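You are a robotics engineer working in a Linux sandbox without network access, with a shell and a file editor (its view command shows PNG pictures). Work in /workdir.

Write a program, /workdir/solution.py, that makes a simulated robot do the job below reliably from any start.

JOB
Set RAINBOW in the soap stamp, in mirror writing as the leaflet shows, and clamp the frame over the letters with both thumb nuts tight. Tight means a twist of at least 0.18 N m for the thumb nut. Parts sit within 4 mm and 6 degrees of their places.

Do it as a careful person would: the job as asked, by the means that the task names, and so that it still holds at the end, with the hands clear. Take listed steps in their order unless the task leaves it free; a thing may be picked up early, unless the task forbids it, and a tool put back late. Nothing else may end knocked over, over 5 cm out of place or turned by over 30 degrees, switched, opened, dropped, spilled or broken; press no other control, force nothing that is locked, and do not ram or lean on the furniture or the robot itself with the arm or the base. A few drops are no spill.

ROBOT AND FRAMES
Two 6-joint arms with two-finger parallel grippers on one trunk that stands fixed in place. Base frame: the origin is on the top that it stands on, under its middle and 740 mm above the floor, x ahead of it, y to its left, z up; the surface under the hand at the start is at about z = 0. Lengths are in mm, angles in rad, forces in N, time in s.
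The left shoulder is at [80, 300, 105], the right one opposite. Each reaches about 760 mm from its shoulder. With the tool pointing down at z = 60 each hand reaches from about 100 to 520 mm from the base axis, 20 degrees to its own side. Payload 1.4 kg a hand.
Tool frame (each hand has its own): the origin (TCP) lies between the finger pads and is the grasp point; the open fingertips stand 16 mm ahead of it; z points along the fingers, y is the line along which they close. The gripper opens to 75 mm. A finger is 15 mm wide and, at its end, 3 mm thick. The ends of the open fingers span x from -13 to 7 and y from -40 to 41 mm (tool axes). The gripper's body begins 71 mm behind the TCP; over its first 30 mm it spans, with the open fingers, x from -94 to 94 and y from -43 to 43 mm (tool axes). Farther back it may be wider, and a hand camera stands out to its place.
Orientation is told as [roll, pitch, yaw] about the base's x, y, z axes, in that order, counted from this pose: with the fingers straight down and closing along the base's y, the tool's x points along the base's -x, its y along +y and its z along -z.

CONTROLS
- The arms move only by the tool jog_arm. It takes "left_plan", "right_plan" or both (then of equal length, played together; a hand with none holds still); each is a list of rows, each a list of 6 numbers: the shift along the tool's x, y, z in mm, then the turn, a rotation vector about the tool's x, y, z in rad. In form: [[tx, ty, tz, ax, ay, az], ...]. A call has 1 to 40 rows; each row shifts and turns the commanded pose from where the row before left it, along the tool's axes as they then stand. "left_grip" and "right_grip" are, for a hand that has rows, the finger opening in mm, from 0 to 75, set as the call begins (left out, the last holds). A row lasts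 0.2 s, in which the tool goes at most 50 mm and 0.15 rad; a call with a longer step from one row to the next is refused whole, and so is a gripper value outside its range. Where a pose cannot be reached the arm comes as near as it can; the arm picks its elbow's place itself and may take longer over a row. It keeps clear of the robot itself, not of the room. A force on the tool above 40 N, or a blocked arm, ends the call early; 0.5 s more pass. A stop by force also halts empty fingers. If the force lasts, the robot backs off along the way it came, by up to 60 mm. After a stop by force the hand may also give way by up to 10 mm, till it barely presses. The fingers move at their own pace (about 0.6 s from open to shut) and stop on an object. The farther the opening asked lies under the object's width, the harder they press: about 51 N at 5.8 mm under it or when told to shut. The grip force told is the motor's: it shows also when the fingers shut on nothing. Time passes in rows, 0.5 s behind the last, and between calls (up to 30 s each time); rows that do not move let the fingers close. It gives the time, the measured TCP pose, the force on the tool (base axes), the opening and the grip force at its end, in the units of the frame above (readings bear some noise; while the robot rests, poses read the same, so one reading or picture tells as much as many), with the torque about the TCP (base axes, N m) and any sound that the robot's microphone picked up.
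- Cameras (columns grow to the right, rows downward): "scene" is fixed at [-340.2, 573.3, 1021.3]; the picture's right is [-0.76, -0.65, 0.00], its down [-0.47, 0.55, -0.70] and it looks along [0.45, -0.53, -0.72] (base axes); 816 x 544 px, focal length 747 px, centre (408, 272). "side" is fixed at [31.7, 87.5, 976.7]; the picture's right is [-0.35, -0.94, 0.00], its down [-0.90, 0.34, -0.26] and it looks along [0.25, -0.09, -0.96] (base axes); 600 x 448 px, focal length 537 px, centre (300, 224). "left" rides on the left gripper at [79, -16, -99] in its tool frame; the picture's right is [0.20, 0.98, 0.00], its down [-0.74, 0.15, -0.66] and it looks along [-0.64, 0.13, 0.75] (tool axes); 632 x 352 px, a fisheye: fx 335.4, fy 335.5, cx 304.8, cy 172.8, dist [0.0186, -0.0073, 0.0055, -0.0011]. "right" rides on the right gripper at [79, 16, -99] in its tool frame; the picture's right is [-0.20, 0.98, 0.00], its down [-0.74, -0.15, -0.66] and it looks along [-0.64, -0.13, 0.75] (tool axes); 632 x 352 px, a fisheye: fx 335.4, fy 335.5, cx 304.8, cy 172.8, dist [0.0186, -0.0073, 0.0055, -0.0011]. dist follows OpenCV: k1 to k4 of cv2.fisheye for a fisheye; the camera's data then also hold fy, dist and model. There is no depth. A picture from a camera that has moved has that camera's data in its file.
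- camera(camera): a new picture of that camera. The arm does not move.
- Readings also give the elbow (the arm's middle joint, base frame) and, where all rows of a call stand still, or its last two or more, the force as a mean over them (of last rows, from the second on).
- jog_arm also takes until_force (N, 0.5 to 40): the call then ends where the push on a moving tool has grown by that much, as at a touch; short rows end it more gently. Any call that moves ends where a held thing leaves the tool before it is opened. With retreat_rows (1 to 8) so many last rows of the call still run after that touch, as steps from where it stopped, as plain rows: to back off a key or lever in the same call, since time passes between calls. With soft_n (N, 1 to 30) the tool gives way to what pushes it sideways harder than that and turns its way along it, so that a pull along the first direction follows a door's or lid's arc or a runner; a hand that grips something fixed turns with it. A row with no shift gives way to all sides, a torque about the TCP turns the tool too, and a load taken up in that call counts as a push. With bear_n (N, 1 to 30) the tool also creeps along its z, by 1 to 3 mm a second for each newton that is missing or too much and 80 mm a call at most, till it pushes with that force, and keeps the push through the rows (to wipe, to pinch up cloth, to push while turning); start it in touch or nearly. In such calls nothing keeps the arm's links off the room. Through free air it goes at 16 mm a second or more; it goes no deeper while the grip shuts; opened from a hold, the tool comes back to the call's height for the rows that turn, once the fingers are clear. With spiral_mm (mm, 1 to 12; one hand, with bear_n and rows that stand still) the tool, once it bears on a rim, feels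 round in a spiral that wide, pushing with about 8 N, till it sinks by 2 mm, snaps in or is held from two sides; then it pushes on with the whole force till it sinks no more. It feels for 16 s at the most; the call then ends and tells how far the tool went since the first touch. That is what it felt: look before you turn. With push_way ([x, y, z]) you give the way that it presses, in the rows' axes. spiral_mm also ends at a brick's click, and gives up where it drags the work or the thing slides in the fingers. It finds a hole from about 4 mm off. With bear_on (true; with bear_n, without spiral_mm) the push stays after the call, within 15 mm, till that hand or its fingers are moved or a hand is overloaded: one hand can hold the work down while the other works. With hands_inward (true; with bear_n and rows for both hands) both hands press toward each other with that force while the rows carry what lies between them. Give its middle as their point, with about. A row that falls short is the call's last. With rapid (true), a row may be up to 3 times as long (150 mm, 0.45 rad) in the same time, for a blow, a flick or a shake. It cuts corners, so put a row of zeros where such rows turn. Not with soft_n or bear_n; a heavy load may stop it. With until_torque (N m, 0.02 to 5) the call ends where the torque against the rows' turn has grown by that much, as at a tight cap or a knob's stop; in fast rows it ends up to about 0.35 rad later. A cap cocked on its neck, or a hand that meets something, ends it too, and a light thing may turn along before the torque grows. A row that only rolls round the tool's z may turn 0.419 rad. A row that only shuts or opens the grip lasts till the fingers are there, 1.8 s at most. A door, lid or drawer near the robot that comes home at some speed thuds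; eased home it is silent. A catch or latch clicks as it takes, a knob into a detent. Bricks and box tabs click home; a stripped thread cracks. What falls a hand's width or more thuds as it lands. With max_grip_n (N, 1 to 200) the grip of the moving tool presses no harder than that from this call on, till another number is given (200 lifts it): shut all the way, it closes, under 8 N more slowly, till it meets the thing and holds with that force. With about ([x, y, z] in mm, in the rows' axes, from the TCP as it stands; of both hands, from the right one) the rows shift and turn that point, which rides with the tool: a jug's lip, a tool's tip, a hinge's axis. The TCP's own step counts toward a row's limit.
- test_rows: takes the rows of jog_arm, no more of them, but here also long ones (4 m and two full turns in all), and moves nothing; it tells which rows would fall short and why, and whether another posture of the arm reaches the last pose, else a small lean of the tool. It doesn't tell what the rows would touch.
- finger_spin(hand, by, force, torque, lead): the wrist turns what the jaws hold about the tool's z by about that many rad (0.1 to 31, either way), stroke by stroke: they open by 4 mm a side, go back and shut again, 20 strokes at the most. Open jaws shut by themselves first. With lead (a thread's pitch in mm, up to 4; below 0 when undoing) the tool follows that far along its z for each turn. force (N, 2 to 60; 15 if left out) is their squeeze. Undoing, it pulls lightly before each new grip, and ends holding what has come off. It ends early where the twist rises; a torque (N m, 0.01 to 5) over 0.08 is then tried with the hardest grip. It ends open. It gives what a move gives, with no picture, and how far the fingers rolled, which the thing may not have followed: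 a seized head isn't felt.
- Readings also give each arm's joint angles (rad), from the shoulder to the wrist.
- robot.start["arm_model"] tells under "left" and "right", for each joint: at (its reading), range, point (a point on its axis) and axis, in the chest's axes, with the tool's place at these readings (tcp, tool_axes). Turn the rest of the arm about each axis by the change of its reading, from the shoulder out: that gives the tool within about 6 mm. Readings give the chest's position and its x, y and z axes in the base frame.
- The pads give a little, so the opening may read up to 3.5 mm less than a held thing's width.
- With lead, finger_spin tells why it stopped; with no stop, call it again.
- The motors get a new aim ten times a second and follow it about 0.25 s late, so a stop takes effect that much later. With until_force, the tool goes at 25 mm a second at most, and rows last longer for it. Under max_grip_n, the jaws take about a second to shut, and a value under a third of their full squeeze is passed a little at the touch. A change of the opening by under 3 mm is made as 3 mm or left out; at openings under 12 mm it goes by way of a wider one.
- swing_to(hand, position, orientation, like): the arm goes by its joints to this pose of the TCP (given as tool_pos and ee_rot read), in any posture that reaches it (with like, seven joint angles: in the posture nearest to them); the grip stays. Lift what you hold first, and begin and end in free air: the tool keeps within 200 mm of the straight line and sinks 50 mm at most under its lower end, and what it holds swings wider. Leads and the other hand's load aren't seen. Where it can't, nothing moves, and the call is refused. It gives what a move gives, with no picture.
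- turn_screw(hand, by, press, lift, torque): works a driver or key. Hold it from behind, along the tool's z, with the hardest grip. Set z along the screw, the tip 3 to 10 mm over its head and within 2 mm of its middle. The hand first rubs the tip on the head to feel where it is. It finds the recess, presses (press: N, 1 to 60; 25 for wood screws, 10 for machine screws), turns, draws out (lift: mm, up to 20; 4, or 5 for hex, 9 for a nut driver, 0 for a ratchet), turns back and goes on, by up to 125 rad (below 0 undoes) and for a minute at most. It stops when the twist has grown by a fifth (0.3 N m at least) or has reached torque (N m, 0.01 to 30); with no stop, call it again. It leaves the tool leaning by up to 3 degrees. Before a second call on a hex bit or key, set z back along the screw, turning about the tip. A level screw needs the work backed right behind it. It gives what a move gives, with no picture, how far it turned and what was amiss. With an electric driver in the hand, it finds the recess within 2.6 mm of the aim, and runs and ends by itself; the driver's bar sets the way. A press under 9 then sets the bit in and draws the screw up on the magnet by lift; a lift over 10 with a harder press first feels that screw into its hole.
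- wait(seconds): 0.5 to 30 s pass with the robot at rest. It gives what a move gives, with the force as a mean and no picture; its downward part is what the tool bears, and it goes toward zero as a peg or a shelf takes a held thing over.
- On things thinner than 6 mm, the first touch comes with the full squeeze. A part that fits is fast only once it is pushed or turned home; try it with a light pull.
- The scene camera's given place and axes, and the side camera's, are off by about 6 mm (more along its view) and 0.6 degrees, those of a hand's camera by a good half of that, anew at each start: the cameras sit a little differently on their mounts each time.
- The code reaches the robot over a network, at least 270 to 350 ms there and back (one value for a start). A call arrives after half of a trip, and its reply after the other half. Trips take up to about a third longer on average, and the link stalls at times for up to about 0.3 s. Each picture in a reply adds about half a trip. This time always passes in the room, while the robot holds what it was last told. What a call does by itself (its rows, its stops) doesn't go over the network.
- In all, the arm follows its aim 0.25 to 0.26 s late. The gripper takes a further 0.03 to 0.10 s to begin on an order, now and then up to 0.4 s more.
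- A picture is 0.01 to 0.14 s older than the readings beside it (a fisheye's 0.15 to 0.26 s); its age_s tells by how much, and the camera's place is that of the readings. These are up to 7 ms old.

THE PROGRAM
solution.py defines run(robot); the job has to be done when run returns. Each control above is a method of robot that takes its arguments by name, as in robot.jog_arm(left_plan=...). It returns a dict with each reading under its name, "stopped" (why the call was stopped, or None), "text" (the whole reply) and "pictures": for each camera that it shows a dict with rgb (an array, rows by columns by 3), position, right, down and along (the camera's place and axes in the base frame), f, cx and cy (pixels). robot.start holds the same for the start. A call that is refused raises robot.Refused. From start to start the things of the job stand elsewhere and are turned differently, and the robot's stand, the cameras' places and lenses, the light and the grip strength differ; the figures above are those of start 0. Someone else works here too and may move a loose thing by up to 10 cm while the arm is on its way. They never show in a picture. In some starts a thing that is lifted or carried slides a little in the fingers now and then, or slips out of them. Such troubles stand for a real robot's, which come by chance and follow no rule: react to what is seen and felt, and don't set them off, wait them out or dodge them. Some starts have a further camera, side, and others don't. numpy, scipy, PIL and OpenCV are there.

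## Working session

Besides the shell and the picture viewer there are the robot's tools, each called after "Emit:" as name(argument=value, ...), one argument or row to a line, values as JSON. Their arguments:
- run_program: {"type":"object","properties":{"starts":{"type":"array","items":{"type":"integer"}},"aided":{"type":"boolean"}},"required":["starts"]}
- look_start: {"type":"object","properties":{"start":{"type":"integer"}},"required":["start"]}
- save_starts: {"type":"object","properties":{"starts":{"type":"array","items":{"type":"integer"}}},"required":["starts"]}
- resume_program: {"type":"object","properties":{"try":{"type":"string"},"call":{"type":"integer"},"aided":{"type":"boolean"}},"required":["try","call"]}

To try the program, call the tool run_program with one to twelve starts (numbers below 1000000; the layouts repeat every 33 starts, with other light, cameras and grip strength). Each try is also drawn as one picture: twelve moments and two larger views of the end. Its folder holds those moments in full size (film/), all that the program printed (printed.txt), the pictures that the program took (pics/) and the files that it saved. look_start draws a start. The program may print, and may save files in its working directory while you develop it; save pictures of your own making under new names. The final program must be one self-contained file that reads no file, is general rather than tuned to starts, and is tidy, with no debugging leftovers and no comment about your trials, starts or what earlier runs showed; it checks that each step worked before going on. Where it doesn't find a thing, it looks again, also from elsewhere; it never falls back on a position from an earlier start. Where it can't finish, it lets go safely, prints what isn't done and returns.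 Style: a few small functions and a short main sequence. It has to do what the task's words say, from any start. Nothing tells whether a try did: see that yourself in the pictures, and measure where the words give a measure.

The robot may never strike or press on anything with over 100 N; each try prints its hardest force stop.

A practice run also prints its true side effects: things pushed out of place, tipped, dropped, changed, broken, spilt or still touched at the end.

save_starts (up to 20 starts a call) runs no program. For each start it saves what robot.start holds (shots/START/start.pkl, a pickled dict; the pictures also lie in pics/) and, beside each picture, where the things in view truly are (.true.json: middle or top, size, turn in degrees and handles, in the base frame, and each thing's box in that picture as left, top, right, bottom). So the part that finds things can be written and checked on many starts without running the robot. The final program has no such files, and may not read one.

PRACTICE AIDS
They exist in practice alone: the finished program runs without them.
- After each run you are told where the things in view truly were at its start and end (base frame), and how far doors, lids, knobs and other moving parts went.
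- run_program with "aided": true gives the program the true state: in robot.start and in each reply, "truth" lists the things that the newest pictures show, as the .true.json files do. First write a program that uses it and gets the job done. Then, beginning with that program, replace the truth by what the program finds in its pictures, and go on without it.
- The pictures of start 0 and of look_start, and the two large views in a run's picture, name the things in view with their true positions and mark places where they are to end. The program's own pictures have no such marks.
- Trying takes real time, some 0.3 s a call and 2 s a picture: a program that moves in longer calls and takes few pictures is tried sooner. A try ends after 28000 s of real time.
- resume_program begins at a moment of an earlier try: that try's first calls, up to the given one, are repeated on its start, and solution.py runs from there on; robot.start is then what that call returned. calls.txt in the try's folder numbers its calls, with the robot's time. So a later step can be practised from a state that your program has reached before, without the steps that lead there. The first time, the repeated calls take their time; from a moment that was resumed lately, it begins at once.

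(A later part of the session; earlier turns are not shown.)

```bash
cd /workdir; cat src/a_geo.py src/b_shape.py src/c_view.py
```

```text
import functools
from contextlib import suppress

import cv2
import numpy as np
from scipy import ndimage
from scipy.spatial import ConvexHull
from scipy.spatial.transform import Rotation

X, Y, Z = np.eye(3)
DEG = np.pi / 180


# ---------------------------------------------------------------- geometry

def pose(place=(0, 0, 0), turn=(0, 0, 0)):
    """4x4 poses from places and rotation vectors; leading axes broadcast."""
    place, turn = np.broadcast_arrays(np.asarray(place, float), np.asarray(turn, float))
    out = np.zeros(place.shape[:-1] + (4, 4))
    out[..., :3, :3] = Rotation.from_rotvec(turn.reshape(-1, 3).copy()).as_matrix().reshape(turn.shape + (3,))
    out[..., :3, 3], out[..., 3, 3] = place, 1
    return out


def turn(axis, angle):
    return pose(turn=np.multiply.outer(angle, axis))


def twist(six):
    return pose(six[..., :3], six[..., 3:])


def untwist(m):
    return np.concatenate([m[..., :3, 3], Rotation.from_matrix(m[..., :3, :3]).as_rotvec()], -1)


def grid(*axes):
    return np.stack(np.meshgrid(*axes, indexing="ij"), -1).reshape(-1, len(axes)).astype(float)


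def carry(m, points):
    return points @ np.swapaxes(m[..., :3, :3], -1, -2) + m[..., None, :3, 3]


def between(a, b, steps):
    """Poses on the straight way from a (left out) to b."""
    return a @ twist(np.linspace(0, 1, steps + 1)[1:, None] * untwist(inv(a) @ b))


def alike(a, b, distance, angle):
    change = untwist(inv(a) @ b)
    return norm(change[:3]) < distance and norm(change[3:]) < angle


inv, norm = np.linalg.inv, np.linalg.norm
DOWN = turn(Y, np.pi)


# ---------------------------------------------------------------- kinematics

LINKS = pose([(0, 0, 0), (20, 0, 0), (0, 0, 264), (-60, 0, 245), (0, 0, 74), (0, 0, 0), (44, 0, 166.25)])
AXES = [Z, Y, Y, Y, X, Z]
LOW, HIGH = np.array([(-2.5, -1.536, 0.35, -1.536, -1.536, -2.059), (2.5, 2.059, 3.054, 1.536, 1.536, 2.059)])


def forward(q, joints=6):
    """The tool's pose in the arm's own frame, or that of one of its links."""
    m = np.eye(4)
    for i in range(joints):
        m = m @ LINKS[i] @ turn(AXES[i], q[..., i])
    return m @ LINKS[joints]


def inverse(m):
    """The joint angles for poses in the arm's own frame, elbow up."""
    x, y, z = np.moveaxis((m @ inv(LINKS[6]))[..., :3, 3], -1, 0)
    swing = np.arctan2(y, x)
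    r = turn(Z, -swing) @ m
    pitch = np.arctan2(r[..., 0, 2], r[..., 2, 2]) % (2 * np.pi)
    out, up = np.hypot(x, y) - 20 - 74 * np.sin(pitch), z - 74 * np.cos(pitch)
    upper, fore = 264, np.hypot(60, 245)
    bend = np.arccos(np.clip((out ** 2 + up ** 2 - upper ** 2 - fore ** 2) / (2 * upper * fore), -1, 1))
    shoulder = np.arctan2(out, up) - np.arctan2(fore * np.sin(bend), upper + fore * np.cos(bend))
    elbow = bend + np.arctan2(60, 245)
    return np.stack([swing, shoulder, elbow, pitch - shoulder - elbow,
                     np.arcsin(np.clip(-r[..., 1, 2], -1, 1)), np.arctan2(r[..., 1, 0], r[..., 1, 1])], -1)


# ---------------------------------------------------------------- shapes

def box(x, y, low, high):
    return grid((-x / 2, x / 2), (-y / 2, y / 2), (low, high))


def disc(radius, low, high, x=0, sides=16):
    angle, z = grid(np.arange(sides) * 2 * np.pi / sides, (low, high)).T
    return np.c_[x + radius * np.cos(angle), radius * np.sin(angle), z]


def unit(v):
    return v / (norm(v, axis=-1, keepdims=True) + 1e-12)


def depth(solid, points):
    """How far points lie outside a convex solid that is given by its planes."""
    return (points @ solid[:, :3].T + solid[:, 3]).max(-1)


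def edge_samples(corners, step):
    """Rows of (point, tangent, normal of one face, normal of the other) along a convex solid's edges."""
    hull, rows = ConvexHull(corners), []
    for i, j in ((i, j) for i, near in enumerate(hull.neighbors) for j in near if i < j):
        left, right = hull.equations[[i, j], :3]
        a, b = corners[np.intersect1d(*hull.simplices[[i, j]])]
        count = max(1, round(norm(b - a) / step)) if left @ right < 0.999 else 0
        rows += [(a + (b - a) * (k + 0.75) / (count + 0.5), unit(b - a), left, right) for k in range(count)]
    return np.array(rows)


def face_samples(corners, step):
    """Rows of (point, normal) spread evenly over a convex solid."""
    hull = ConvexHull(corners)
    a, b, c = np.swapaxes(corners[hull.simplices], 0, 1)
    share = np.cumsum(np.r_[0, norm(np.cross(b - a, c - a), axis=1) / 2 / step ** 2])
    n = np.arange(0.5, share[-1])
    face, part = np.divmod(np.interp(n, share, np.arange(len(share))), 1)
    k, u, v = face.astype(int), np.sqrt(part)[:, None], (n * 0.618 % 1)[:, None]
    return np.stack([a[k] + u * (b[k] - a[k] + v * (c[k] - b[k])), hull.equations[k, :3]], 1)


class Shape:
    """A rigid body of convex parts. `patches` paint the faces inside them in another colour."""

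    def __init__(self, colour, parts, step, holes=(), patches=(), rests=(np.eye(4),), rounding=0.0):
        planes = lambda corners: np.unique(ConvexHull(corners).equations.round(6), axis=0)
        self.colour, self.parts, self.step, self.rounding = colour, parts, step, rounding
        self.corners = np.vstack(parts)
        self.solids = [planes(part) for part in parts]
        self.middle = (self.corners.min(0) + self.corners.max(0)) / 2
        self.radius = norm(self.corners - self.middle, axis=1).max()
        self.skin = self.exposed([face_samples(part, step) for part in parts])
        self.outline = edge_samples(self.corners, step * 1.5)
        self.edges = self.exposed([edge_samples(part, min(step / 2, 4)) for part in parts])
        self.edges[:, 0] -= rounding * unit(self.edges[:, 2] + self.edges[:, 3])
        for hole in holes:
            rim = edge_samples(hole, 3)
            rim[:, 2:] = np.where(abs(rim[:, 2:, 2:]) > 0.9, rim[:, 2:], 0)
            self.edges = np.vstack([self.edges, rim[rim[:, 2:, 2].any(1)]])
        self.paint = np.full(len(self.skin), COLOURS.index(colour))
        for other, patch in patches:
            self.paint[depth(planes(patch), self.skin[:, 0]) < 0.1] = COLOURS.index(other)
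        self.pale = np.isin(self.paint, [COLOURS.index("white"), COLOURS.index("wood")])
        self.rests = self.grounded(np.array(rests))

    def distance(self, points):
        """About how far points lie outside the shape."""
        return np.min([depth(solid, points) for solid in self.solids], 0)

    def bottom(self, poses):
        return carry(poses, self.corners)[..., 2].min(-1)

    def grounded(self, poses, level=0):
        """The poses, shifted up or down until the shape touches that level."""
        return pose(np.multiply.outer(level - self.bottom(poses), Z)) @ poses

    def exposed(self, samples):
        """Drops the samples of each part that touch another part."""
        return np.vstack([rows[np.all([(depth(solid, rows[:, 0]) > 0.05) | (i == j)
                                       for j, solid in enumerate(self.solids)], 0)] for i, rows in enumerate(samples)])


HUES = dict(red=(0.37, 0.275), orange=(0.235, 0.335), yellow=(0.075, 0.37), green=(-0.235, 0.18), teal=(-0.21, -0.06),
            blue=(-0.08, -0.21), purple=(0.12, -0.11), brass=(0.14, 0.32), wood=(0.06, 0.135), grey=(0, 0.035))
WOOD = np.float32([125, 98, 68])
COLOURS = [*HUES, "white", "black", "beech"]

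LETTERS = dict(R=("red", 13), A=("orange", 14), I=("yellow", 10), N=("green", 14), B=("teal", 13), O=("blue", 14),
               W=("purple", 17))
TALL, FLOOR, DECK, POCKET, STUD, STUD_TOP = 29, 17, 22, 98, 88, 40


def block_shape(colour, width):
    rests = [np.eye(4), turn(X, np.pi)] + [turn(axis, side * angle * DEG) for axis, angle in ((Y, 90), (X, 100))
                                           for side in (1, -1)]
    return Shape(colour, [box(width, 20, 6, TALL), box(width, 28, 0, 6)], 3.6, rests=rests, rounding=0.2,
                 patches=[("white", box(20, 22, TALL, TALL + 1))])


@functools.cache
def fingers(opening):
    """Both fingers in the tool's frame, from their cross-sections."""
    cuts = [(16, (-5, 4.2), (0, 2.2)), (8, (-13, 5.8), (0, 4.2)), (-10.4, (-29.3, 5.8), (0.9, 7.6)),
            (-50.4, (-65.3, 5.8), (3.4, 24.2))]
    cuts = [grid(x, y, [z]) + Y * opening / 2 for z, x, y in cuts]
    shape = Shape("black", [np.vstack(pair) * (1, side, 1) for pair in zip(cuts, cuts[1:]) for side in (1, -1)], 6)
    shape.outline = shape.edges = shape.edges[shape.edges[:, 0, 2] > -42]
    return shape


@functools.cache
def hand_points(opening):
    """Points on the hand's outside in the tool's frame: fingers, their carriers, body, camera and wrist."""
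    parts = [box(96, opening + 80, -72, -52) - 42 * X, box(102, 94, -101, -72) - 43 * X,
             box(34, 66, -125, -86) + 80 * X, disc(38, -250, -101, -44, 8)]
    parts = fingers(opening).parts + parts
    return np.vstack(parts + [edge_samples(part, np.interp(part[:, 2].min(), (-70, -10), (25, 3)))[:, 0] for part in parts])


HAND_HULL = hand_points(34)[ConvexHull(hand_points(34)).vertices]
WINDOW = box(99, 21.7, 0, 8)
STAMP = Shape("white", [box(210, 44, 0, DECK)] + [disc(2.7, DECK, STUD_TOP, x, 8) for x in (-STUD, STUD)], 11,
              holes=[box(POCKET, 29.2, FLOOR, DECK)])
FRAME = Shape("black", [box(204, 40, 0, 8)], 9, holes=[WINDOW], patches=[("wood", WINDOW)])
NUT = Shape("brass", [disc(12.5, 0, 12)], 3.6, rounding=0.35, patches=[("black", disc(2.5, 0, 12))])
RACK = Shape("beech", [box(216, 44, 0, 12)], 11)
PALM = Shape("black", [box(102, 150, -101, -54) - 43 * X], 40)
TRUNK = Shape("black", [disc(50, 0, 90), disc(30, 90, 600)], 60)
FOOT = Shape("black", [box(76, 204, 0, 10), disc(36, 10, 80), disc(20, 80, 190)], 40)


# ---------------------------------------------------------------- pictures

def hue(rgb):
    r, g, b = np.moveaxis(rgb / (rgb.sum(-1, keepdims=True) + 6), -1, 0)
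    return np.stack([(r - g) / 2 ** 0.5, (r + g - 2 * b) / 6 ** 0.5], -1)


def ramp(value, start, end):
    return np.clip((value - start) / (end - start), 0, 1)


def colour_maps(rgb, cast):
    """For each of COLOURS, how well each pixel fits it. The wooden top, of about the hue `cast`, is the white balance."""
    rgb = cv2.GaussianBlur(rgb, (0, 0), 0.6)
    glare = ramp(rgb[..., 0], 238, 248) * ramp(rgb[..., 1] - rgb[..., 2], 20, 35)
    wood = np.float32((norm(hue(rgb) - cast, axis=-1) < 0.04) & (rgb.sum(-1) > 110))[..., None]
    mean = ((rgb * wood).sum((0, 1)) + 1000 * WOOD) / (wood.sum() + 1000)
    top = (cv2.blur(rgb * wood, (91, 91)) + 0.05 * mean) / (cv2.blur(wood, (91, 91))[..., None] + 0.05)
    tint, light = hue(rgb * WOOD / mean), rgb.sum(-1) / top.sum(-1)
    centres = dict(HUES, wood=hue(top * WOOD / mean))
    far = np.array([((tint - np.float32(centre)) ** 2).sum(-1) for centre in centres.values()])
    maps = np.exp((far.min(0) - far) / 0.0015)
    maps = dict(zip(HUES, maps / maps.sum(0)))
    maps["yellow"], maps["brass"] = (np.maximum(maps[one] + 0.6 * maps[other], glare)
                                     for one, other in (("yellow", "brass"), ("brass", "yellow")))
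    pale = maps["wood"] * ramp(light, 1.5, 1.9)
    maps["wood"] = maps["wood"] - pale
    maps["white"] = cv2.morphologyEx(maps["grey"] * ramp(light, 0.7, 1.1) + pale, cv2.MORPH_CLOSE, np.ones((3, 3)))
    maps["black"] = (maps["grey"] + maps["wood"] * ramp(light, 0.5, 0.35)) * ramp(light, 1.15, 0.85)
    maps["beech"] = maps["wood"] * ramp(light, 1.05, 1.2)
    return np.float32(list(maps.values()))


CONTRASTS = np.float32([(0.58, 0.58, 0.58), (1.4, -1.4, 0), (0.8, 0.8, -1.6)]).T


def line_maps(rgb):
    """For each of eight directions, how near each pixel is to a clear edge that runs that way (0 to 1)."""
    level = cv2.GaussianBlur(rgb, (0, 0), 0.9) @ CONTRASTS
    down, right = np.gradient(level, axis=(0, 1)) / np.sqrt(level[..., :1].clip(0) + 30)
    doubled = ((down - 1j * right) ** 2).sum(-1)
    strength, maps = np.minimum(np.sqrt(abs(doubled)) * 1.2, 1) ** 2, []
    for angle in np.arange(8) * np.pi / 4:
        near = np.float32(strength * np.exp(3 * np.cos(np.angle(doubled) - angle) - 3))
        for _ in range(8):
            near = np.maximum(near, 0.75 * cv2.dilate(near, None))
        maps.append(cv2.GaussianBlur(near, (0, 0), 1))
    return np.array(maps)


def camera_pose(picture):
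    axes = np.transpose([picture["right"], picture["down"], picture["along"]])
    return pose(picture["position"], Rotation.from_matrix(axes).as_rotvec())


class View:
    """A fisheye picture. place(x) is the camera's pose for the estimator's state x."""

    def __init__(self, picture, place, cast):
        self.rgb, self.place = np.float32(picture["rgb"]), place
        self.focal = np.array([picture["f"], picture["fy"]])
        self.centre, self.bend = np.array([picture["cx"], picture["cy"]]), picture["dist"]
        self.maps, self.lines = colour_maps(self.rgb, cast), line_maps(self.rgb)
        self.bare = self.maps[COLOURS.index("wood")].copy()
        self.dull = self.maps[[COLOURS.index(name) for name in ("wood", "grey", "white")]].sum(0).clip(0, 1)
        self.rays = self.pixel_rays()
        self.free = np.pad(np.full(np.subtract(self.rays.shape[:2], 2), 1e4, np.float32), 1)
        self.layers, self.seen = {}, set()
        self.focus(None)

    def stretch(self, angle):
        return angle * np.polyval([*self.bend[::-1], 1], angle ** 2)

    def project(self, points):
        off = np.hypot(points[..., :1], points[..., 1:2]) + 1e-9
        return points[..., :2] * (self.stretch(np.arctan2(off, points[..., 2:])) / off) * self.focal + self.centre

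    def pixel_rays(self):
        """The line of sight of every second pixel."""
        flat = (np.stack(np.indices(self.rgb.shape[:2])[::-1, ::2, ::2], -1) + 0.5 - self.centre) / self.focal
        angles = np.linspace(0, 1.5, 400)
        angle = np.interp(norm(flat, axis=-1, keepdims=True), self.stretch(angles), angles)
        return np.float32(np.concatenate([unit(flat) * np.sin(angle), np.cos(angle)], -1))

    def pixels(self, points):
        """Rows and columns of points in the camera's frame, and whether nothing known hides them."""
        at = (self.project(points) + 0.5).astype(int)
        row, column = at[..., 1].clip(0, self.rgb.shape[0] - 1), at[..., 0].clip(0, self.rgb.shape[1] - 1)
        return row, column, np.einsum("...i,...i", points, points) < self.near[row // 2, column // 2] ** 2

    def sample(self, at):
        flat = np.float32(at).reshape(len(at), -1, 2)
        return cv2.remap(self.rgb, flat, None, cv2.INTER_LINEAR).reshape(at.shape[:-1] + (3,))

    def draw(self, key, shape, place, margin):
        """Notes how far away a shape, grown by the margin, stands in each pixel."""
        layer = self.layers[key] = self.free.copy()
        for part, solid in zip(shape.parts, shape.solids):
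            corners = carry(place, part)
            middle = corners.mean(0)
            sine = (norm(corners - middle, axis=1).max() + 2 * margin) / norm(middle)
            cone = self.rays @ unit(middle) > (np.sqrt(1 - sine ** 2) if sine < 1 else -1)
            hit = first_hit(solid @ inv(place) - (0, 0, 0, margin), np.zeros(3), self.rays[cone])
            layer[cone] = np.minimum(layer[cone], hit)

    def focus(self, key, shaded=False):
        """From now on, everything drawn but this counts as hiding what lies behind it.
        In the hand's shade, pale faces may look like wood."""
        self.shade = 0.85 * shaded
        self.near = np.min([self.free] + [layer for other, layer in self.layers.items() if other is not key], 0)


def first_hit(solid, eye, rays):
    """After how many of its lengths each ray from the eye enters a convex solid; inf if never."""
    rate = rays @ solid[:, :3].T + 1e-12
    cross = -(solid[:, :3] @ eye + solid[:, 3]) / rate
    enter, leave = np.where(rate < 0, cross, 0).max(1), np.where(rate > 0, cross, np.inf).min(1)
    return np.where(enter < leave, enter, np.inf)


def faces(eye, points, normals):
    return eye @ normals.T - (points * normals).sum(1)


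def match(view, shape, poses):
    """For poses in the camera's frame: how well the shape's colours fill its outline and stop there (-1 to 1),
    and the share of it that is in sight."""
    eye = inv(poses)[:, :3, 3]
    points, normals = np.swapaxes(shape.skin, 0, 1)
    facing = faces(eye, points, normals).clip(0)
    row, column, clear = view.pixels(carry(poses, points))
    seen = facing * clear
    fill = np.maximum(view.maps[shape.paint, row, column], shape.pale * view.shade * view.dull[row, column])
    inside = (seen * fill).sum(1) / (seen.sum(1) + 1e-6)
    points, _, left, right = np.swapaxes(shape.outline, 0, 1)
    row, column, clear = view.pixels(carry(poses, points + (left + right) * shape.step * 0.5))
    brink = clear * (faces(eye, points, left) * faces(eye, points, right) < 0)
    outside = (brink * view.maps[COLOURS.index(shape.colour), row, column]).sum(1) / (brink.sum(1) + 1)
    return inside - outside, seen.sum(1) / (facing.sum(1) + 1e-6)


def showing(edges, eye):
    """Which edges face the eye; blunt ones show only as part of the outline."""
    points, _, left, right = np.swapaxes(edges, 0, 1)
    one, other = faces(eye, points, left) > 0, faces(eye, points, right) > 0
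    return np.where((left * right).sum(1) > 0.6, one != other, one | other)


def merit(view, shape, poses):
    """How well both the colours and the edges of a shape fit at these poses in the camera's frame."""
    fit, share = match(view, shape, poses)
    edges = shape.edges[::1 + len(shape.edges) // 160]
    points = carry(poses, edges[:, 0])
    way = view.project(carry(poses, edges[:, 0] + edges[:, 1])) - view.project(points)
    slant = np.round(np.arctan2(way[..., 1], way[..., 0]) * 8 / np.pi).astype(int) % 8
    row, column, clear = view.pixels(points)
    shown = clear * showing(edges, inv(poses)[:, :3, 3])
    return (fit + (shown * view.lines[slant, row, column]).sum(1) / (shown.sum(1) + 5)) * share ** 0.25 / 2


def climb(view, shape, poses, vary, to_camera=np.eye(4), rounds=11, count=90):
    """The best fitting pose near the given ones, and its worth; vary(poses, random numbers) makes new ones."""
    for i in range(rounds + 1):
        worth = merit(view, shape, to_camera @ poses)
        best = poses[np.argsort(-worth)[:6]]
        poses = np.vstack([best, vary(best[np.arange(count) % len(best)], RANDOM.normal(0, 0.76 ** i, (count, 6)))])
    return best[0], worth.max()


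def nudge(poses, six, shape):
    """Shifts poses and turns them about the shape's middle, in the axes that they are given in."""
    middles = carry(poses, shape.middle[None])[..., 0, :]
    return pose(middles + six[..., :3], six[..., 3:]) @ pose(-middles) @ poses


def resting(shape, spots, count):
    """Random resting poses with the shape's middle over one of the spots; it stands upright in many."""
    rests = shape.rests[RANDOM.integers(-2, len(shape.rests), count).clip(0)]
    turns = np.outer(RANDOM.uniform(-np.pi, np.pi, count), Z)
    centred = pose(-carry(rests, shape.middle[None])[:, 0] * (1, 1, 0)) @ rests
    return pose(spots[RANDOM.integers(len(spots), size=count)], turns) @ centred


def leaning(view, to_camera, shape, place):
    """The best fitting pose of a shape that is tilted out of a resting pose, and its worth."""
    def vary(poses, six):
        poses = nudge(poses, six * (2, 2, 2, 0.15, 0.15, 0.15), shape)
        return shape.grounded(poses, shape.bottom(poses).clip(0, shape.bottom(place)))

    tilted, worth = climb(view, shape, place[None], vary, to_camera, 14)
    return tilted, (worth - 0.06) * (tilted[2, :3] @ place[2, :3] < 0.985)


def search(view, camera, shape, spots):
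    """The best fitting poses of a shape over the given spots of the top, with their worth. A block may also lean."""
    to_camera, found, tilted = inv(camera), [], []
    shows = cv2.blur(view.maps[COLOURS.index(shape.colour)], (int(shape.step * 3),) * 2) > 0.4
    shows &= cv2.blur(view.bare, (int(shape.radius + 60),) * 2) > 0.15
    row, column, clear = view.pixels(carry(to_camera, spots + Z * shape.middle[2]))
    spots = spots[shows[row, column] & clear]
    if len(spots) < 3:
        return found
    poses = resting(shape, spots, 500 * int(np.clip(len(spots) / 20, 3, 12)))
    fit, share = np.hstack([match(view, shape, to_camera @ some) for some in np.split(poses, len(poses) // 500)])
    worth = fit * np.sqrt(share)
    poses = poses[np.argsort(-worth)][:(worth > 0.25).sum()]
    steps = shape.step * np.array([1, 1, 0, 0, 0, 1.5 / shape.radius])
    while len(poses) and len(found) < 6:
        middles, upright = carry(poses, shape.middle[None])[:, 0], poses[:, 2, 2] > 0.9
        close = (norm(middles - middles[0], axis=1) < max(25, shape.radius * 0.4)) & (upright == upright[0])
        place, worth = climb(view, shape, poses[close][:200], lambda m, six: nudge(m, six * steps, shape), to_camera)
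        found.append((place, worth))
        if len(shape.rests) > 1 and worth > (0.42 if upright[0] else 0.48):
            tilted.append(leaning(view, to_camera, shape, place))
        poses = poses[~close]
    return sorted(found + tilted, key=lambda item: -item[1])


def visible_edges(view, shape, place, height):
    """Points and tangents of the edges that show with the shape at this place in the camera's frame.
    height(points) tells how far its points lie over the top, which hides the lowest edges."""
    eye = inv(place)[:3, 3]
    points, tangents = shape.edges[:, 0], shape.edges[:, 1]
    keep = showing(shape.edges, eye) & (height(points) > 2.5) & view.pixels(carry(place, points))[2]
    for solid in shape.solids:
        keep &= first_hit(solid + (0, 0, 0, 0.8), eye, points - eye) > 1
    return points[keep], tangents[keep]


def edge_offsets(view, at, across, reach):
    """How far from each pixel, along its normal, the nearest clear edge lies, and how strong it is."""
    offsets = np.arange(-reach - 1.5, reach + 1.6, 0.5)
    along = np.multiply.outer([-1.2, 0, 1.2], across[:, ::-1] * (1, -1))
    strips = view.sample(at[:, None, None] + offsets[:, None, None] * across[:, None, None] + along.swapaxes(0, 1)[:, None])
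    level = strips.mean(2) @ CONTRASTS
    slope = level[:, 3:-1] - level[:, 1:-3] + (level[:, 4:] - level[:, :-4]) / 2
    strength = norm(slope, axis=-1) / np.sqrt(level[:, 2:-2, 0] + 30)
    before, here, after, offsets = strength[:, :-2], strength[:, 1:-1], strength[:, 2:], offsets[3:-3]
    peak = here * ((here >= before) & (here > after))
    best = np.arange(len(at)), (np.minimum(peak, 3 + peak / 5) * np.exp(-(offsets / reach) ** 2)).argmax(1)
    fine = (before - after)[best] / ((before + after - 2 * here)[best] - 1e-9)
    return offsets[best[1]] + fine.clip(-1, 1) / 4, peak[best]


def edge_terms(view, shape, place, points, tangents, reach):
    """The normal equations for the twist that lays these edge points on the picture's edges, and the share
    of them that lie on one. Rounded edges make the shape's size, and so its distance, uncertain."""
    at = view.project(carry(place, points))
    across = unit(view.project(carry(place, points + tangents * 0.1)) - at)[:, ::-1] * (-1, 1)
    offset, strength = edge_offsets(view, at, across, reach)
    rate = ((view.project(carry(place @ twist(np.eye(6) * 1e-3), points)) - at) * across).sum(-1) * 1e3
    weight = (strength / 2 - 0.3).clip(0, 1) / (1 + (3 * offset / reach) ** 2)
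    weight *= 2 * min(1, 40 / (weight.sum() + 1e-9))
    farther = place[:3, 3] @ place[:3, :3] @ rate[:3] * shape.rounding ** 2 / 3.5
    unexplained = np.eye(len(at)) - np.outer(farther, weight * farther) / (1 + weight @ farther ** 2)
    offset = unexplained @ offset
    return rate * weight @ unexplained @ rate.T, rate @ (weight * offset), np.mean((strength > 1) & (abs(offset) < 0.9))


RANDOM = np.random.default_rng(0)
```

```bash
cd /workdir; cat src/d_arm.py src/e_world.py
```

```text
# ---------------------------------------------------------------- belief and arms

class Trouble(Exception):
    """A step did not work out. The cost is how many attempts that counts for."""
    cost = 1


class Blocked(Trouble):
    """The robot's own body is in the way; nothing has moved."""
    cost = 0.2


class Lost(Trouble):
    """A thing was searched for in vain."""
    cost = 5


class Belief:
    """One Gaussian over all that is not known exactly (a Kalman filter), in parts of six numbers."""

    def __init__(self):
        self.x, self.cov = np.zeros(0), np.zeros((0, 0))

    def add(self, sigma, mean=0):
        self.x, self.cov = np.pad(self.x, (0, 6)), np.pad(self.cov, (0, 6))
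        part = slice(len(self.x) - 6, len(self.x))
        self.reset(part, sigma)
        self.x[part] = mean
        return part

    def reset(self, part, sigma, keep=0.0):
        self.x[part] *= keep
        self.cov[part] *= keep
        self.cov[:, part] *= keep
        self.cov[part, part] += (1 - keep ** 2) * np.diag(np.square(sigma))

    def loosen(self, part, sigma):
        self.cov[part, part] += np.diag(np.square(sigma))

    def linearise(self, place, x):
        places = place(x + np.eye(len(x) + 1, len(x)) * 1e-4)
        return places[-1], untwist(inv(places[-1]) @ places[:-1]).T * 1e4

    def weigh(self, x, rate, firmness, pull):
        """The state and covariance after a measurement with these normal equations, linearised at x,
        and how surprising it is."""
        spread = rate @ self.cov @ rate.T
        mix = inv(np.eye(6) + firmness @ spread)
        push, gain = mix @ (pull + firmness @ rate @ (x - self.x)), self.cov @ rate.T
        cov = self.cov - gain @ mix @ firmness @ gain.T
        return self.x + gain @ push, (cov + cov.T) / 2, push @ spread @ push


FRICTION = np.array([9, 19, 18, 19, 20, 16]) * 1e-3    # how far each joint trails its aim
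LOADED = np.array([0, 5.5, 0, 0, 0, 0]) * 1e-5    # and how much farther for each mm of reach beyond 280
BACKLASH = np.array([3.5, 1.7, 0, 2.6, 2.6, 1.7]) * 1e-3
SAG = np.array([0, 2, 1, 0, 0, 0]) * 1e-3
JITTER = np.array([1.3, 1.3, 1.3, 2, 2, 2]) * 1e-3


class Arm:
    """Moves an arm by its true pose: the readings, corrected by errors that the belief learns from pictures."""

    def __init__(self, robot, side, belief):
        self.robot, self.side, self.belief = robot, side, belief
        self.sign = 1 if side == "right" else -1
        self.mirror = np.array([self.sign, 1, 1, 1, self.sign, self.sign])
        self.base = pose((60, -300 * self.sign, 105))
        self.offsets = belief.add(np.array([0.5, 0.7, 0.9, 3, 2.5, 3.5]) * DEG, np.array([0, 0.4, 0.3, 0, 0, 0]) * DEG)
        self.footing = belief.add([1.5, 2, 2.5, 0.008, 0.01, 0.004], [-2, 0, 4, 0, -DEG, 0])
        self.lens = belief.add([2.5, 2.5, 4.5, 0.005, 0.005, 0.005])
        self.jitter = belief.add(JITTER)
        self.aim, self.adrift, self.held, self.casts = None, True, None, []
        self.band, self.sag, self.short = FRICTION + BACKLASH, SAG, 0
        self.read(robot.start)
        self.first, self.mount = self.q, inv(self.base @ forward(self.q)) @ camera_pose(robot.start["pictures"][side])

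    def read(self, reply):
        self.reply, self.opening = reply, reply[self.side + "_opening"]
        turned = Rotation.from_euler("xyz", reply[self.side + "_ee_rot"]).as_rotvec()
        self.locate(pose(reply[self.side + "_tool_pos"], turned) @ DOWN)

    def locate(self, reading):
        q = inverse(inv(self.base) @ reading)
        self.aim = q if self.aim is None else self.aim
        self.q = q - BACKLASH * np.tanh((self.aim - q) / 0.006)

    def origin(self, x):
        """The arm's own frame. Whatever the joints' offsets, the tool starts near where it is read."""
        read, shifted = (forward(self.first + offsets)[..., :3, 3] for offsets in (0, x[..., self.offsets]))
        return self.base @ pose(read) @ twist(x[..., self.footing]) @ pose(-shifted)

    def tool(self, q=None, x=None):
        q, x = self.q if q is None else q, self.belief.x if x is None else x
        return self.origin(x) @ forward(q + x[..., self.offsets] + x[..., self.jitter])

    def pose(self, x=None):
        return self.tool(x=x)

    def solve(self, places):
        x = self.belief.x
        return inverse(inv(self.origin(x)) @ places) - x[self.offsets] - x[self.jitter]

    def leeway(self, q):
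        """How far joint angles stay within their limits, with room for the aim to lead them."""
        return np.minimum(q - LOW, HIGH - q).min(-1) - 0.05

    def outward(self, place):
        """The level direction from the arm's foot to a pose."""
        return unit((place - self.base)[..., :3, 3] * (1, 1, 0))

    def raised(self, places, heights):
        """Joint angles for poses lifted straight up; the tool leans outward where the wrist needs that."""
        places = pose(np.multiply.outer(heights, Z)) @ places
        for _ in range(10):
            q = self.solve(places)
            over = np.maximum(q[..., 3] - HIGH[3] + 0.05, 0)[..., None]
            if over.max() < 0.005:
                break
            lean = np.stack([np.sin(q[..., 0]), -np.cos(q[..., 0]), 0 * q[..., 0]], -1) * np.minimum(over * 0.4, 0.15)
            places = pose(places[..., :3, 3], lean) @ pose(-places[..., :3, 3]) @ places
        return q

    def rows(self, aims):
        """Rows for jog_arm that lead through these joint aims. Each makes up for the rounding of the one before."""
        aims = np.vstack([self.aim, aims])
        counts = np.ceil(abs(np.diff(aims, axis=0)) @ (0.55, 0.55, 0.5, 0.3, 0.25, 0.1) / 0.045
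                         + 1e-6).clip(np.ceil(abs(np.diff(aims, axis=0)).sum(1) / 0.145))
        places = forward(np.vstack([aims[:1]] + [np.linspace(a, b, int(n) + 1)[1:] for a, b, n in zip(aims, aims[1:], counts)]))
        rows, sent = [], places[0]
        for place in places[1:]:
            rows.append([round(float(value), 1 if i < 3 else 4) for i, value in enumerate(untwist(inv(sent) @ place))])
            sent = sent @ twist(np.array(rows[-1]))
        self.aim = inverse(sent)
        return rows

    def play(self, aims, rest=2, grip=None, **options):
        aims = np.clip(aims, LOW + 0.003, HIGH - 0.003)
        rows = self.rows(aims) + [[0] * 6] * rest
        if grip is not None:
            options[self.side + "_grip"] = float(np.clip(grip, 0, 75))
        for i in range(0, len(rows), 40):
            try:
                reply = self.robot.jog_arm(**{self.side + "_plan": rows[i:i + 40]}, **options)
            except self.robot.Refused as refusal:
                reply = dict(self.robot.wait(seconds=0.5), stopped=refusal)
            if reply["stopped"] or "short by" in reply["text"]:
                self.resume(reply)
                raise Trouble(f"the {self.side} arm was stopped: {reply['stopped'] or 'out of reach'}")
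        self.read(reply)

    def resume(self, reply):
        """Takes up a reply after which the arm's aim is known only roughly."""
        self.aim, self.adrift, self.short = None, True, 0
        self.read(reply)

    def realign(self):
        """In free air: sets the aim to a known value again."""
        q, s = np.clip(self.q, LOW + 0.03, HIGH - 0.03), self.sign
        place = self.base @ forward(q)
        with suppress(self.robot.Refused):
            reply = self.robot.swing_to(hand=self.side, position=place[:3, 3].tolist(),
                                        orientation=Rotation.from_matrix((place @ DOWN)[:3, :3]).as_euler("xyz").tolist(),
                                        like=[s * q[0], q[1], 0, q[2], q[3], np.pi / 2 + s * q[4], s * q[5]])
            self.aim, self.adrift = q, False
            self.read(reply)

    def friction(self, q):
        return self.band + LOADED * (norm(forward(q)[:2, 3]) - 280)

    def leading(self, path):
        """The aims that lead the joints along a path: each is ahead of it by the joint's friction."""
        lead, aims = self.aim + self.sag - self.q, []
        for before, q in zip(np.vstack([self.q, path]), path):
            band = self.friction(q)
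            lead = np.clip(lead + 15 * (q - before), -band, band)
            aims.append(q + lead - self.sag)
        return np.clip(aims, LOW + 0.003, HIGH - 0.003)

    def manages(self, path):
        """Asks the robot whether the arm can follow a joint path without meeting the robot itself."""
        aims = self.leading(path)[::-1][::len(path) // 40 + 1][::-1]
        places = forward(np.vstack([self.aim, aims]))
        rows = untwist(inv(places[:-1]) @ places[1:]).round(4).tolist()
        with suppress(self.robot.Refused):
            return "short" not in self.robot.test_rows(**{self.side + "_plan": rows})["text"]

    def follow(self, path, **options):
        moving = abs(path[-1] - self.q) > 0.01
        self.play(self.leading(path), **options)
        self.short = (path[-1] - self.q).clip(-0.015, 0.015) * moving

    def learn(self):
        """After a move through free air: corrects the joints' sag and friction by how far each fell short."""
        self.band = self.band + 0.075 * self.short * np.sign(self.aim + self.sag - self.q)
        self.sag, self.short = self.sag - 0.25 * self.short, 0

    def glide(self, *places, step=4, **options):
        """Moves the tool in straight lines through the poses, about step mm a row."""
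        ways = [between(a, b, 1 + int(norm(untwist(inv(a) @ b) * (1, 1, 1, 60, 60, 60)) / step))
                for a, b in zip((self.tool(), *places), places)]
        self.follow(self.raised(np.vstack(ways), 0), **options)

    def settle(self, place):
        """In free air: corrects each joint's aim, by way of its friction, until the tool rests at a pose."""
        goal = self.raised(place, 0)
        self.learn()
        for _ in range(4):
            miss, lead = goal - self.q, self.aim + self.sag - self.q
            if alike(self.tool(), self.tool(goal), 0.8, 0.008):
                break
            lead = np.sign(miss) * np.maximum(np.sign(miss) * lead, 0.9 * self.friction(goal))
            self.play([np.where(abs(miss) > 0.0015, self.q + 0.8 * miss + lead - self.sag, self.aim)])

    def grip(self, opening, force=200):
        """Sets the fingers; the arm stops pressing on anything."""
        self.follow([self.q], rest=9, grip=opening, max_grip_n=force)

    def view(self):
        picture = self.robot.camera(camera=self.side)["pictures"][self.side]
        self.locate(camera_pose(picture) @ inv(self.mount))
        self.belief.reset(self.jitter, JITTER, keep=0.6)
        self.casts.append(np.median(hue(np.float32(picture["rgb"][:120])), axis=(0, 1)))
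        q = self.q
        return View(picture, lambda x: self.tool(q, x) @ self.mount @ twist(x[..., self.lens]), np.median(self.casts, axis=0))


# ---------------------------------------------------------------- things and looking

STROKES = dict(    # the letters that have a right way up, seen from above; a face spans -10 to 10 both ways
    R=[(6, -7), (6, 6), (3, 7), (-2, 7), (-5, 5), (-5, 2), (-2, 0), (6, -0.5), (-1, -0.5), (-5.5, -7)],
    A=[(-6, -6.5), (0, 6.5), (6, -6.5), (4.3, -2.7), (-4.3, -2.7)],
    B=[(6, 0.6), (-3, 0.6), (-5, 3.5), (-3, 6.5), (4, 7), (6, 5.5), (6, -5.5), (3, -7), (-3, -6.7), (-6, -3.5), (-3, 0.6)],
    W=[(-7, 6.3), (-3.6, -6.5), (0, 2.5), (3.6, -6.5), (7, 6.3)])
LOOSE, FLAT = np.array([40, 40, 2, 0.08, 0.08, 0.5]), np.array([40, 40, 0.3, 0.003, 0.003, 0.5])
IN_HAND = np.array([1.2, 0.3, 1.2, 0.01, 0.03, 0.01])
STANDING = np.array([3, 3, 1, 0.006, 0.006, 0.12])
SEATS = dict(letter=([2.5, 3, 0.2, 0.004, 0.06, 0.06], [6, 2, 2, 0.1, 0.2, 0.2]),
             black=([1.5, 1.5, 4, 0.04, 0.03, 0.01], [4, 4, 7, 0.12, 0.08, 0.06]),
             brass=([1.5, 1.5, 2, 0.02, 0.02, 0], [3, 3, 3, 0.2, 0.2, 4]))
SHIFT = np.array([40, 40, 0, 0, 0, 1])
WOBBLE = np.array([1, 1, 1, 0.1, 0.1, 0.05])
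FARTHEST = np.array([14, 14, 14, 0.3, 0.3, 0.3])
PROVEN = 0.66    # a thing that has fitted this well is no longer searched for
TOPPLED = 0.09    # what a block that lies or leans counts for less, since other things of its colour look like that
HALF_TURN = turn(Z, np.pi)


class Thing:
    """Something on the top or in a hand. It is `sure` while the pictures show it where it is thought to be."""

    def __init__(self, name, shape, belief, sigma=LOOSE):
        self.name, self.shape, self.belief, self.sigma = name, shape, belief, sigma
        self.part = belief.add(sigma)
        self.anchor, self.holder, self.sure, self.worth, self.upright = None, None, False, 0, 0
        self.grasp = None

    def put(self, anchor, sigma, holder=None):
        self.anchor, self.holder = anchor, holder
        self.belief.reset(self.part, sigma)

    def local(self, x=None):
        return nudge(self.anchor, (self.belief.x if x is None else x)[..., self.part], self.shape)

    def pose(self, x=None):
        return self.holder.pose(x) @ self.local(x) if self.holder else self.local(x)

    def middle(self):
        return carry(self.pose(), self.shape.middle[None])[0]

    def toppled(self):
        return self.anchor is not None and self.pose()[2, 2] < 0.97

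    def doubtful(self):
        return not self.sure or not self.holder and self.worth < (0.55 if self.shape is not STAMP else 0)


def track(view, thing, least=0.45, shaded=False):
    """Fits a thing near where it is thought to be and updates the belief.
    Tells whether it is there, or None if too little of it is in sight."""
    belief, shape = thing.belief, thing.shape
    relative = lambda x: inv(view.place(x)) @ thing.pose(x)
    x = belief.x
    place, rate = belief.linearise(relative, x)
    view.focus(thing, shaded)
    if match(view, shape, place[None])[1] < 0.15:
        return None
    root = np.linalg.cholesky(inv(inv(rate @ belief.cov @ rate.T + np.eye(6) * 1e-9) + np.diag(FARTHEST ** -2)))
    guesses = place @ twist(RANDOM.normal(size=(400, 6)) @ root.T * np.linspace(0, 1.6, 400)[:, None])
    found, _ = climb(view, shape, guesses, lambda m, six: m @ twist(six @ root.T * 0.6))
    coarse = np.diag(np.repeat([1, shape.radius ** 2 / 9], 3))
    for reach in (0, 0, 3.5, 3, 2, 2):
        if reach:
            points, tangents = visible_edges(view, shape, place, lambda p: carry(thing.pose(x), p)[:, 2])
            if len(points) < 20:
                return None
            firmness, pull, support = edge_terms(view, shape, place, points, tangents, reach)
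        else:
            firmness, pull = coarse, coarse @ untwist(inv(place) @ found)
        x, cov, surprise = belief.weigh(x, rate, firmness, pull)
        place, rate = belief.linearise(relative, x)
    (fit,), (share,) = match(view, shape, place[None])
    note("track", view, thing, place, points, least, fit=fit, share=share, support=support, surprise=surprise)
    if fit < 0.3 or support < least or surprise > 30:
        return False if share > 0.5 else None
    belief.x, belief.cov = x, cov
    worth = merit(view, shape, place[None])[0] - TOPPLED * thing.toppled()
    thing.worth = max(thing.worth - 0.03 * share * (thing.worth < PROVEN), worth)
    return True


def read_letter(view, block):
    """Gathers evidence on which way up a block's letter stands, and turns its pose round if need be."""
    place = inv(view.place(block.belief.x)) @ block.pose()
    face = grid(np.linspace(-8, 8, 13), np.linspace(-8.5, 8.5, 17))
    points = np.c_[face * (LETTERS[block.name][1] / 20, 1), np.full(len(face), TALL)]
    points = carry(place, points + grid((-0.8, 0, 0.8), (-0.8, 0, 0.8), [0])[:, None])
    if unit(place[:3, 3]) @ place[:3, 2] > -0.3 or view.pixels(points)[2].mean() < 0.95:
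        return
    strokes = np.array(STROKES[block.name])
    ink = np.linspace(strokes[:-1], strokes[1:], 12).reshape(-1, 2)
    drawn = np.exp(-norm((face[:, None] - ink) * (1, 1.4), axis=-1).min(1) ** 2 / 5)
    likeness = np.corrcoef(-view.sample(view.project(points)).sum(-1), [drawn, drawn[::-1]])[:-2, -2:].max(0)
    block.upright += (likeness[0] - likeness[1]) * (200 / norm(place[:3, 3])) ** 2
    note("letter", view, block, place, upright=block.upright)
    if block.upright < 0:
        block.anchor, block.upright = block.anchor @ HALF_TURN, -block.upright


class World:
    def __init__(self, robot):
        self.robot, self.belief = robot, Belief()
        self.arms = [Arm(robot, side, self.belief) for side in ("right", "left")]
        make = lambda name, shape, sigma=LOOSE: Thing(name, shape, self.belief, sigma)
        self.stamp, self.rack = make("stamp", STAMP, FLAT), make("rack", RACK, FLAT * (1, 1, 5, 5, 5, 1))
        self.frame = make("frame", FRAME, LOOSE * (1, 1, 0.5, 0.15, 0.15, 1))
        self.blocks = [make(letter, block_shape(*LETTERS[letter])) for letter in LETTERS]
        self.nuts = [make(f"nut {i}", NUT, LOOSE * (1, 1, 0.5, 0.25, 0.25, 0)) for i in (1, 2)]
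        self.things = [self.stamp, self.frame, *self.blocks, *self.nuts, self.rack]
        for arm in self.arms:
            arm.jaws = make("fingers", fingers(75))
            arm.jaws.put(np.eye(4), [0.1, 0.1, 0.1, 0, 0, 0], arm)
        self.own = [(TRUNK, pose(-30 * X))] + [(FOOT, pose(arm.base[:3, 3] * (1, 1, 0))) for arm in self.arms]
        self.spots = np.stack(np.meshgrid(np.arange(-60, 640, 4.0), np.arange(-680, 680, 4), 0, indexing="ij"), -1)[:, :, 0]
        self.votes, self.room = np.zeros(self.spots.shape[:2]), np.full(self.spots.shape[:2], 40.0)

    def standing(self):
        return [thing for thing in self.things if thing.anchor is not None and thing.holder not in self.arms]

    def draw(self, view, things):
        to_camera = inv(view.place(self.belief.x))
        for thing in things:
            view.layers.pop(thing, None)
            if not thing.doubtful():
                view.draw(thing, thing.shape, to_camera @ thing.pose(), -3 if thing is self.frame and not thing.holder else 1)

    def look(self, arm, *wanted):
        """Takes a picture with a hand camera, updates all that it shows and searches it for what is missing.
        Returns the view; its `seen` holds the things that were recognised."""
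        view = arm.view()
        for thing in (thing for thing in wanted if thing.holder is not self.stamp):
            self.belief.loosen(thing.part, IN_HAND if thing.holder else np.minimum(thing.sigma, SHIFT / thing.shape.radius))
        for block in (block for block in self.blocks if block.toppled() and not block.holder):
            self.belief.loosen(block.part, WOBBLE)
        if not arm.jaws.sure and arm.opening > 74:
            arm.jaws.sure = track(view, arm.jaws)
        for i, (shape, place) in enumerate(self.own + [(fingers(round(arm.opening)), arm.tool()), (PALM, arm.tool())]):
            view.draw(i, shape, inv(view.place(self.belief.x)) @ place, 1.2)
        self.draw(view, self.things)
        for thing in sorted(self.things, key=lambda thing: (not thing.sure, not thing.holder in self.arms, thing.shape.radius < 60)):
            there = None
            near = thing.sure and not thing.holder and norm(thing.middle() - view.place(self.belief.x)[:3, 3]) < 320
            if near or thing in wanted and (thing.sure or thing is self.stamp and thing.anchor is not None):
                there = track(view, thing, shaded=thing in wanted)
            if there is False and thing is not self.stamp and not thing.holder:
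                thing.sure, thing.worth = False, 0
            if thing.worth < PROVEN and not thing.holder and self.seek(view, thing):
                there = True
            thing.sure |= bool(there)
            self.draw(view, [thing] * (there is not None))
            if there:
                view.seen.add(thing)
                if thing.name in STROKES:
                    read_letter(view, thing)
        note("look", view, self, arm, wanted, view.seen)
        return view

    def seek(self, view, thing):
        """Searches the top near a camera for a thing."""
        camera, spots = view.place(self.belief.x), self.spots.reshape(-1, 3)
        spots = spots[norm(spots - camera[:3, 3], axis=1) < 380]
        for base, top in ((self.stamp, DECK - 2), (self.rack, 11), (self.frame, 7.5)):
            if base.sure and thing not in (self.stamp, self.rack, base) and base.holder not in self.arms:
                local = carry(inv(base.pose()), spots) * (1, 1, 0) + Z
                spots[base.shape.distance(local) < 0, 2] = base.pose()[2, 3].clip(0) + top
        before = thing.anchor, self.belief.x.copy(), self.belief.cov.copy()
        view.focus(thing)
        for place, worth in search(view, camera, thing.shape, spots):
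            note("lead", thing, place, worth)
            worth -= TOPPLED * (place[2, 2] < 0.97)
            if worth > max(0.45, thing.worth + 0.03) and match(view, thing.shape, (inv(camera) @ place)[None])[1] > 0.7:
                thing.put(place if place[0, 1] >= 0 else place @ HALF_TURN, thing.sigma)
                if track(view, thing, 0.6):
                    thing.upright = 0
                    return True
                thing.anchor, self.belief.x, self.belief.cov = before[0], before[1].copy(), before[2].copy()
        return False

    def chart(self, views):
        """Maps how far each spot of the top is from clutter, which is wherever the pictures do not show it bare."""
        for view in views:
            self.draw(view, self.things)
            view.focus(None)
            row, column, clear = view.pixels(carry(inv(view.place(self.belief.x)), self.spots))
            self.votes += clear * (view.bare[row, column] - 0.4)
        for thing in self.standing():
            local = carry(inv(thing.pose()), self.spots + Z * thing.middle()[2])
            self.votes[thing.shape.distance(local) < (18 if thing is self.stamp else 8)] = 9
        for shape, place in self.own:
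            self.votes[shape.distance(carry(inv(place), self.spots + Z)) < 8] = 9
        clutter = ndimage.binary_opening(self.votes < 0, np.ones((3, 3)))
        self.room = 4 * (ndimage.distance_transform_edt(~clutter) - ndimage.distance_transform_edt(clutter))
        note("chart", self, len(views))
```

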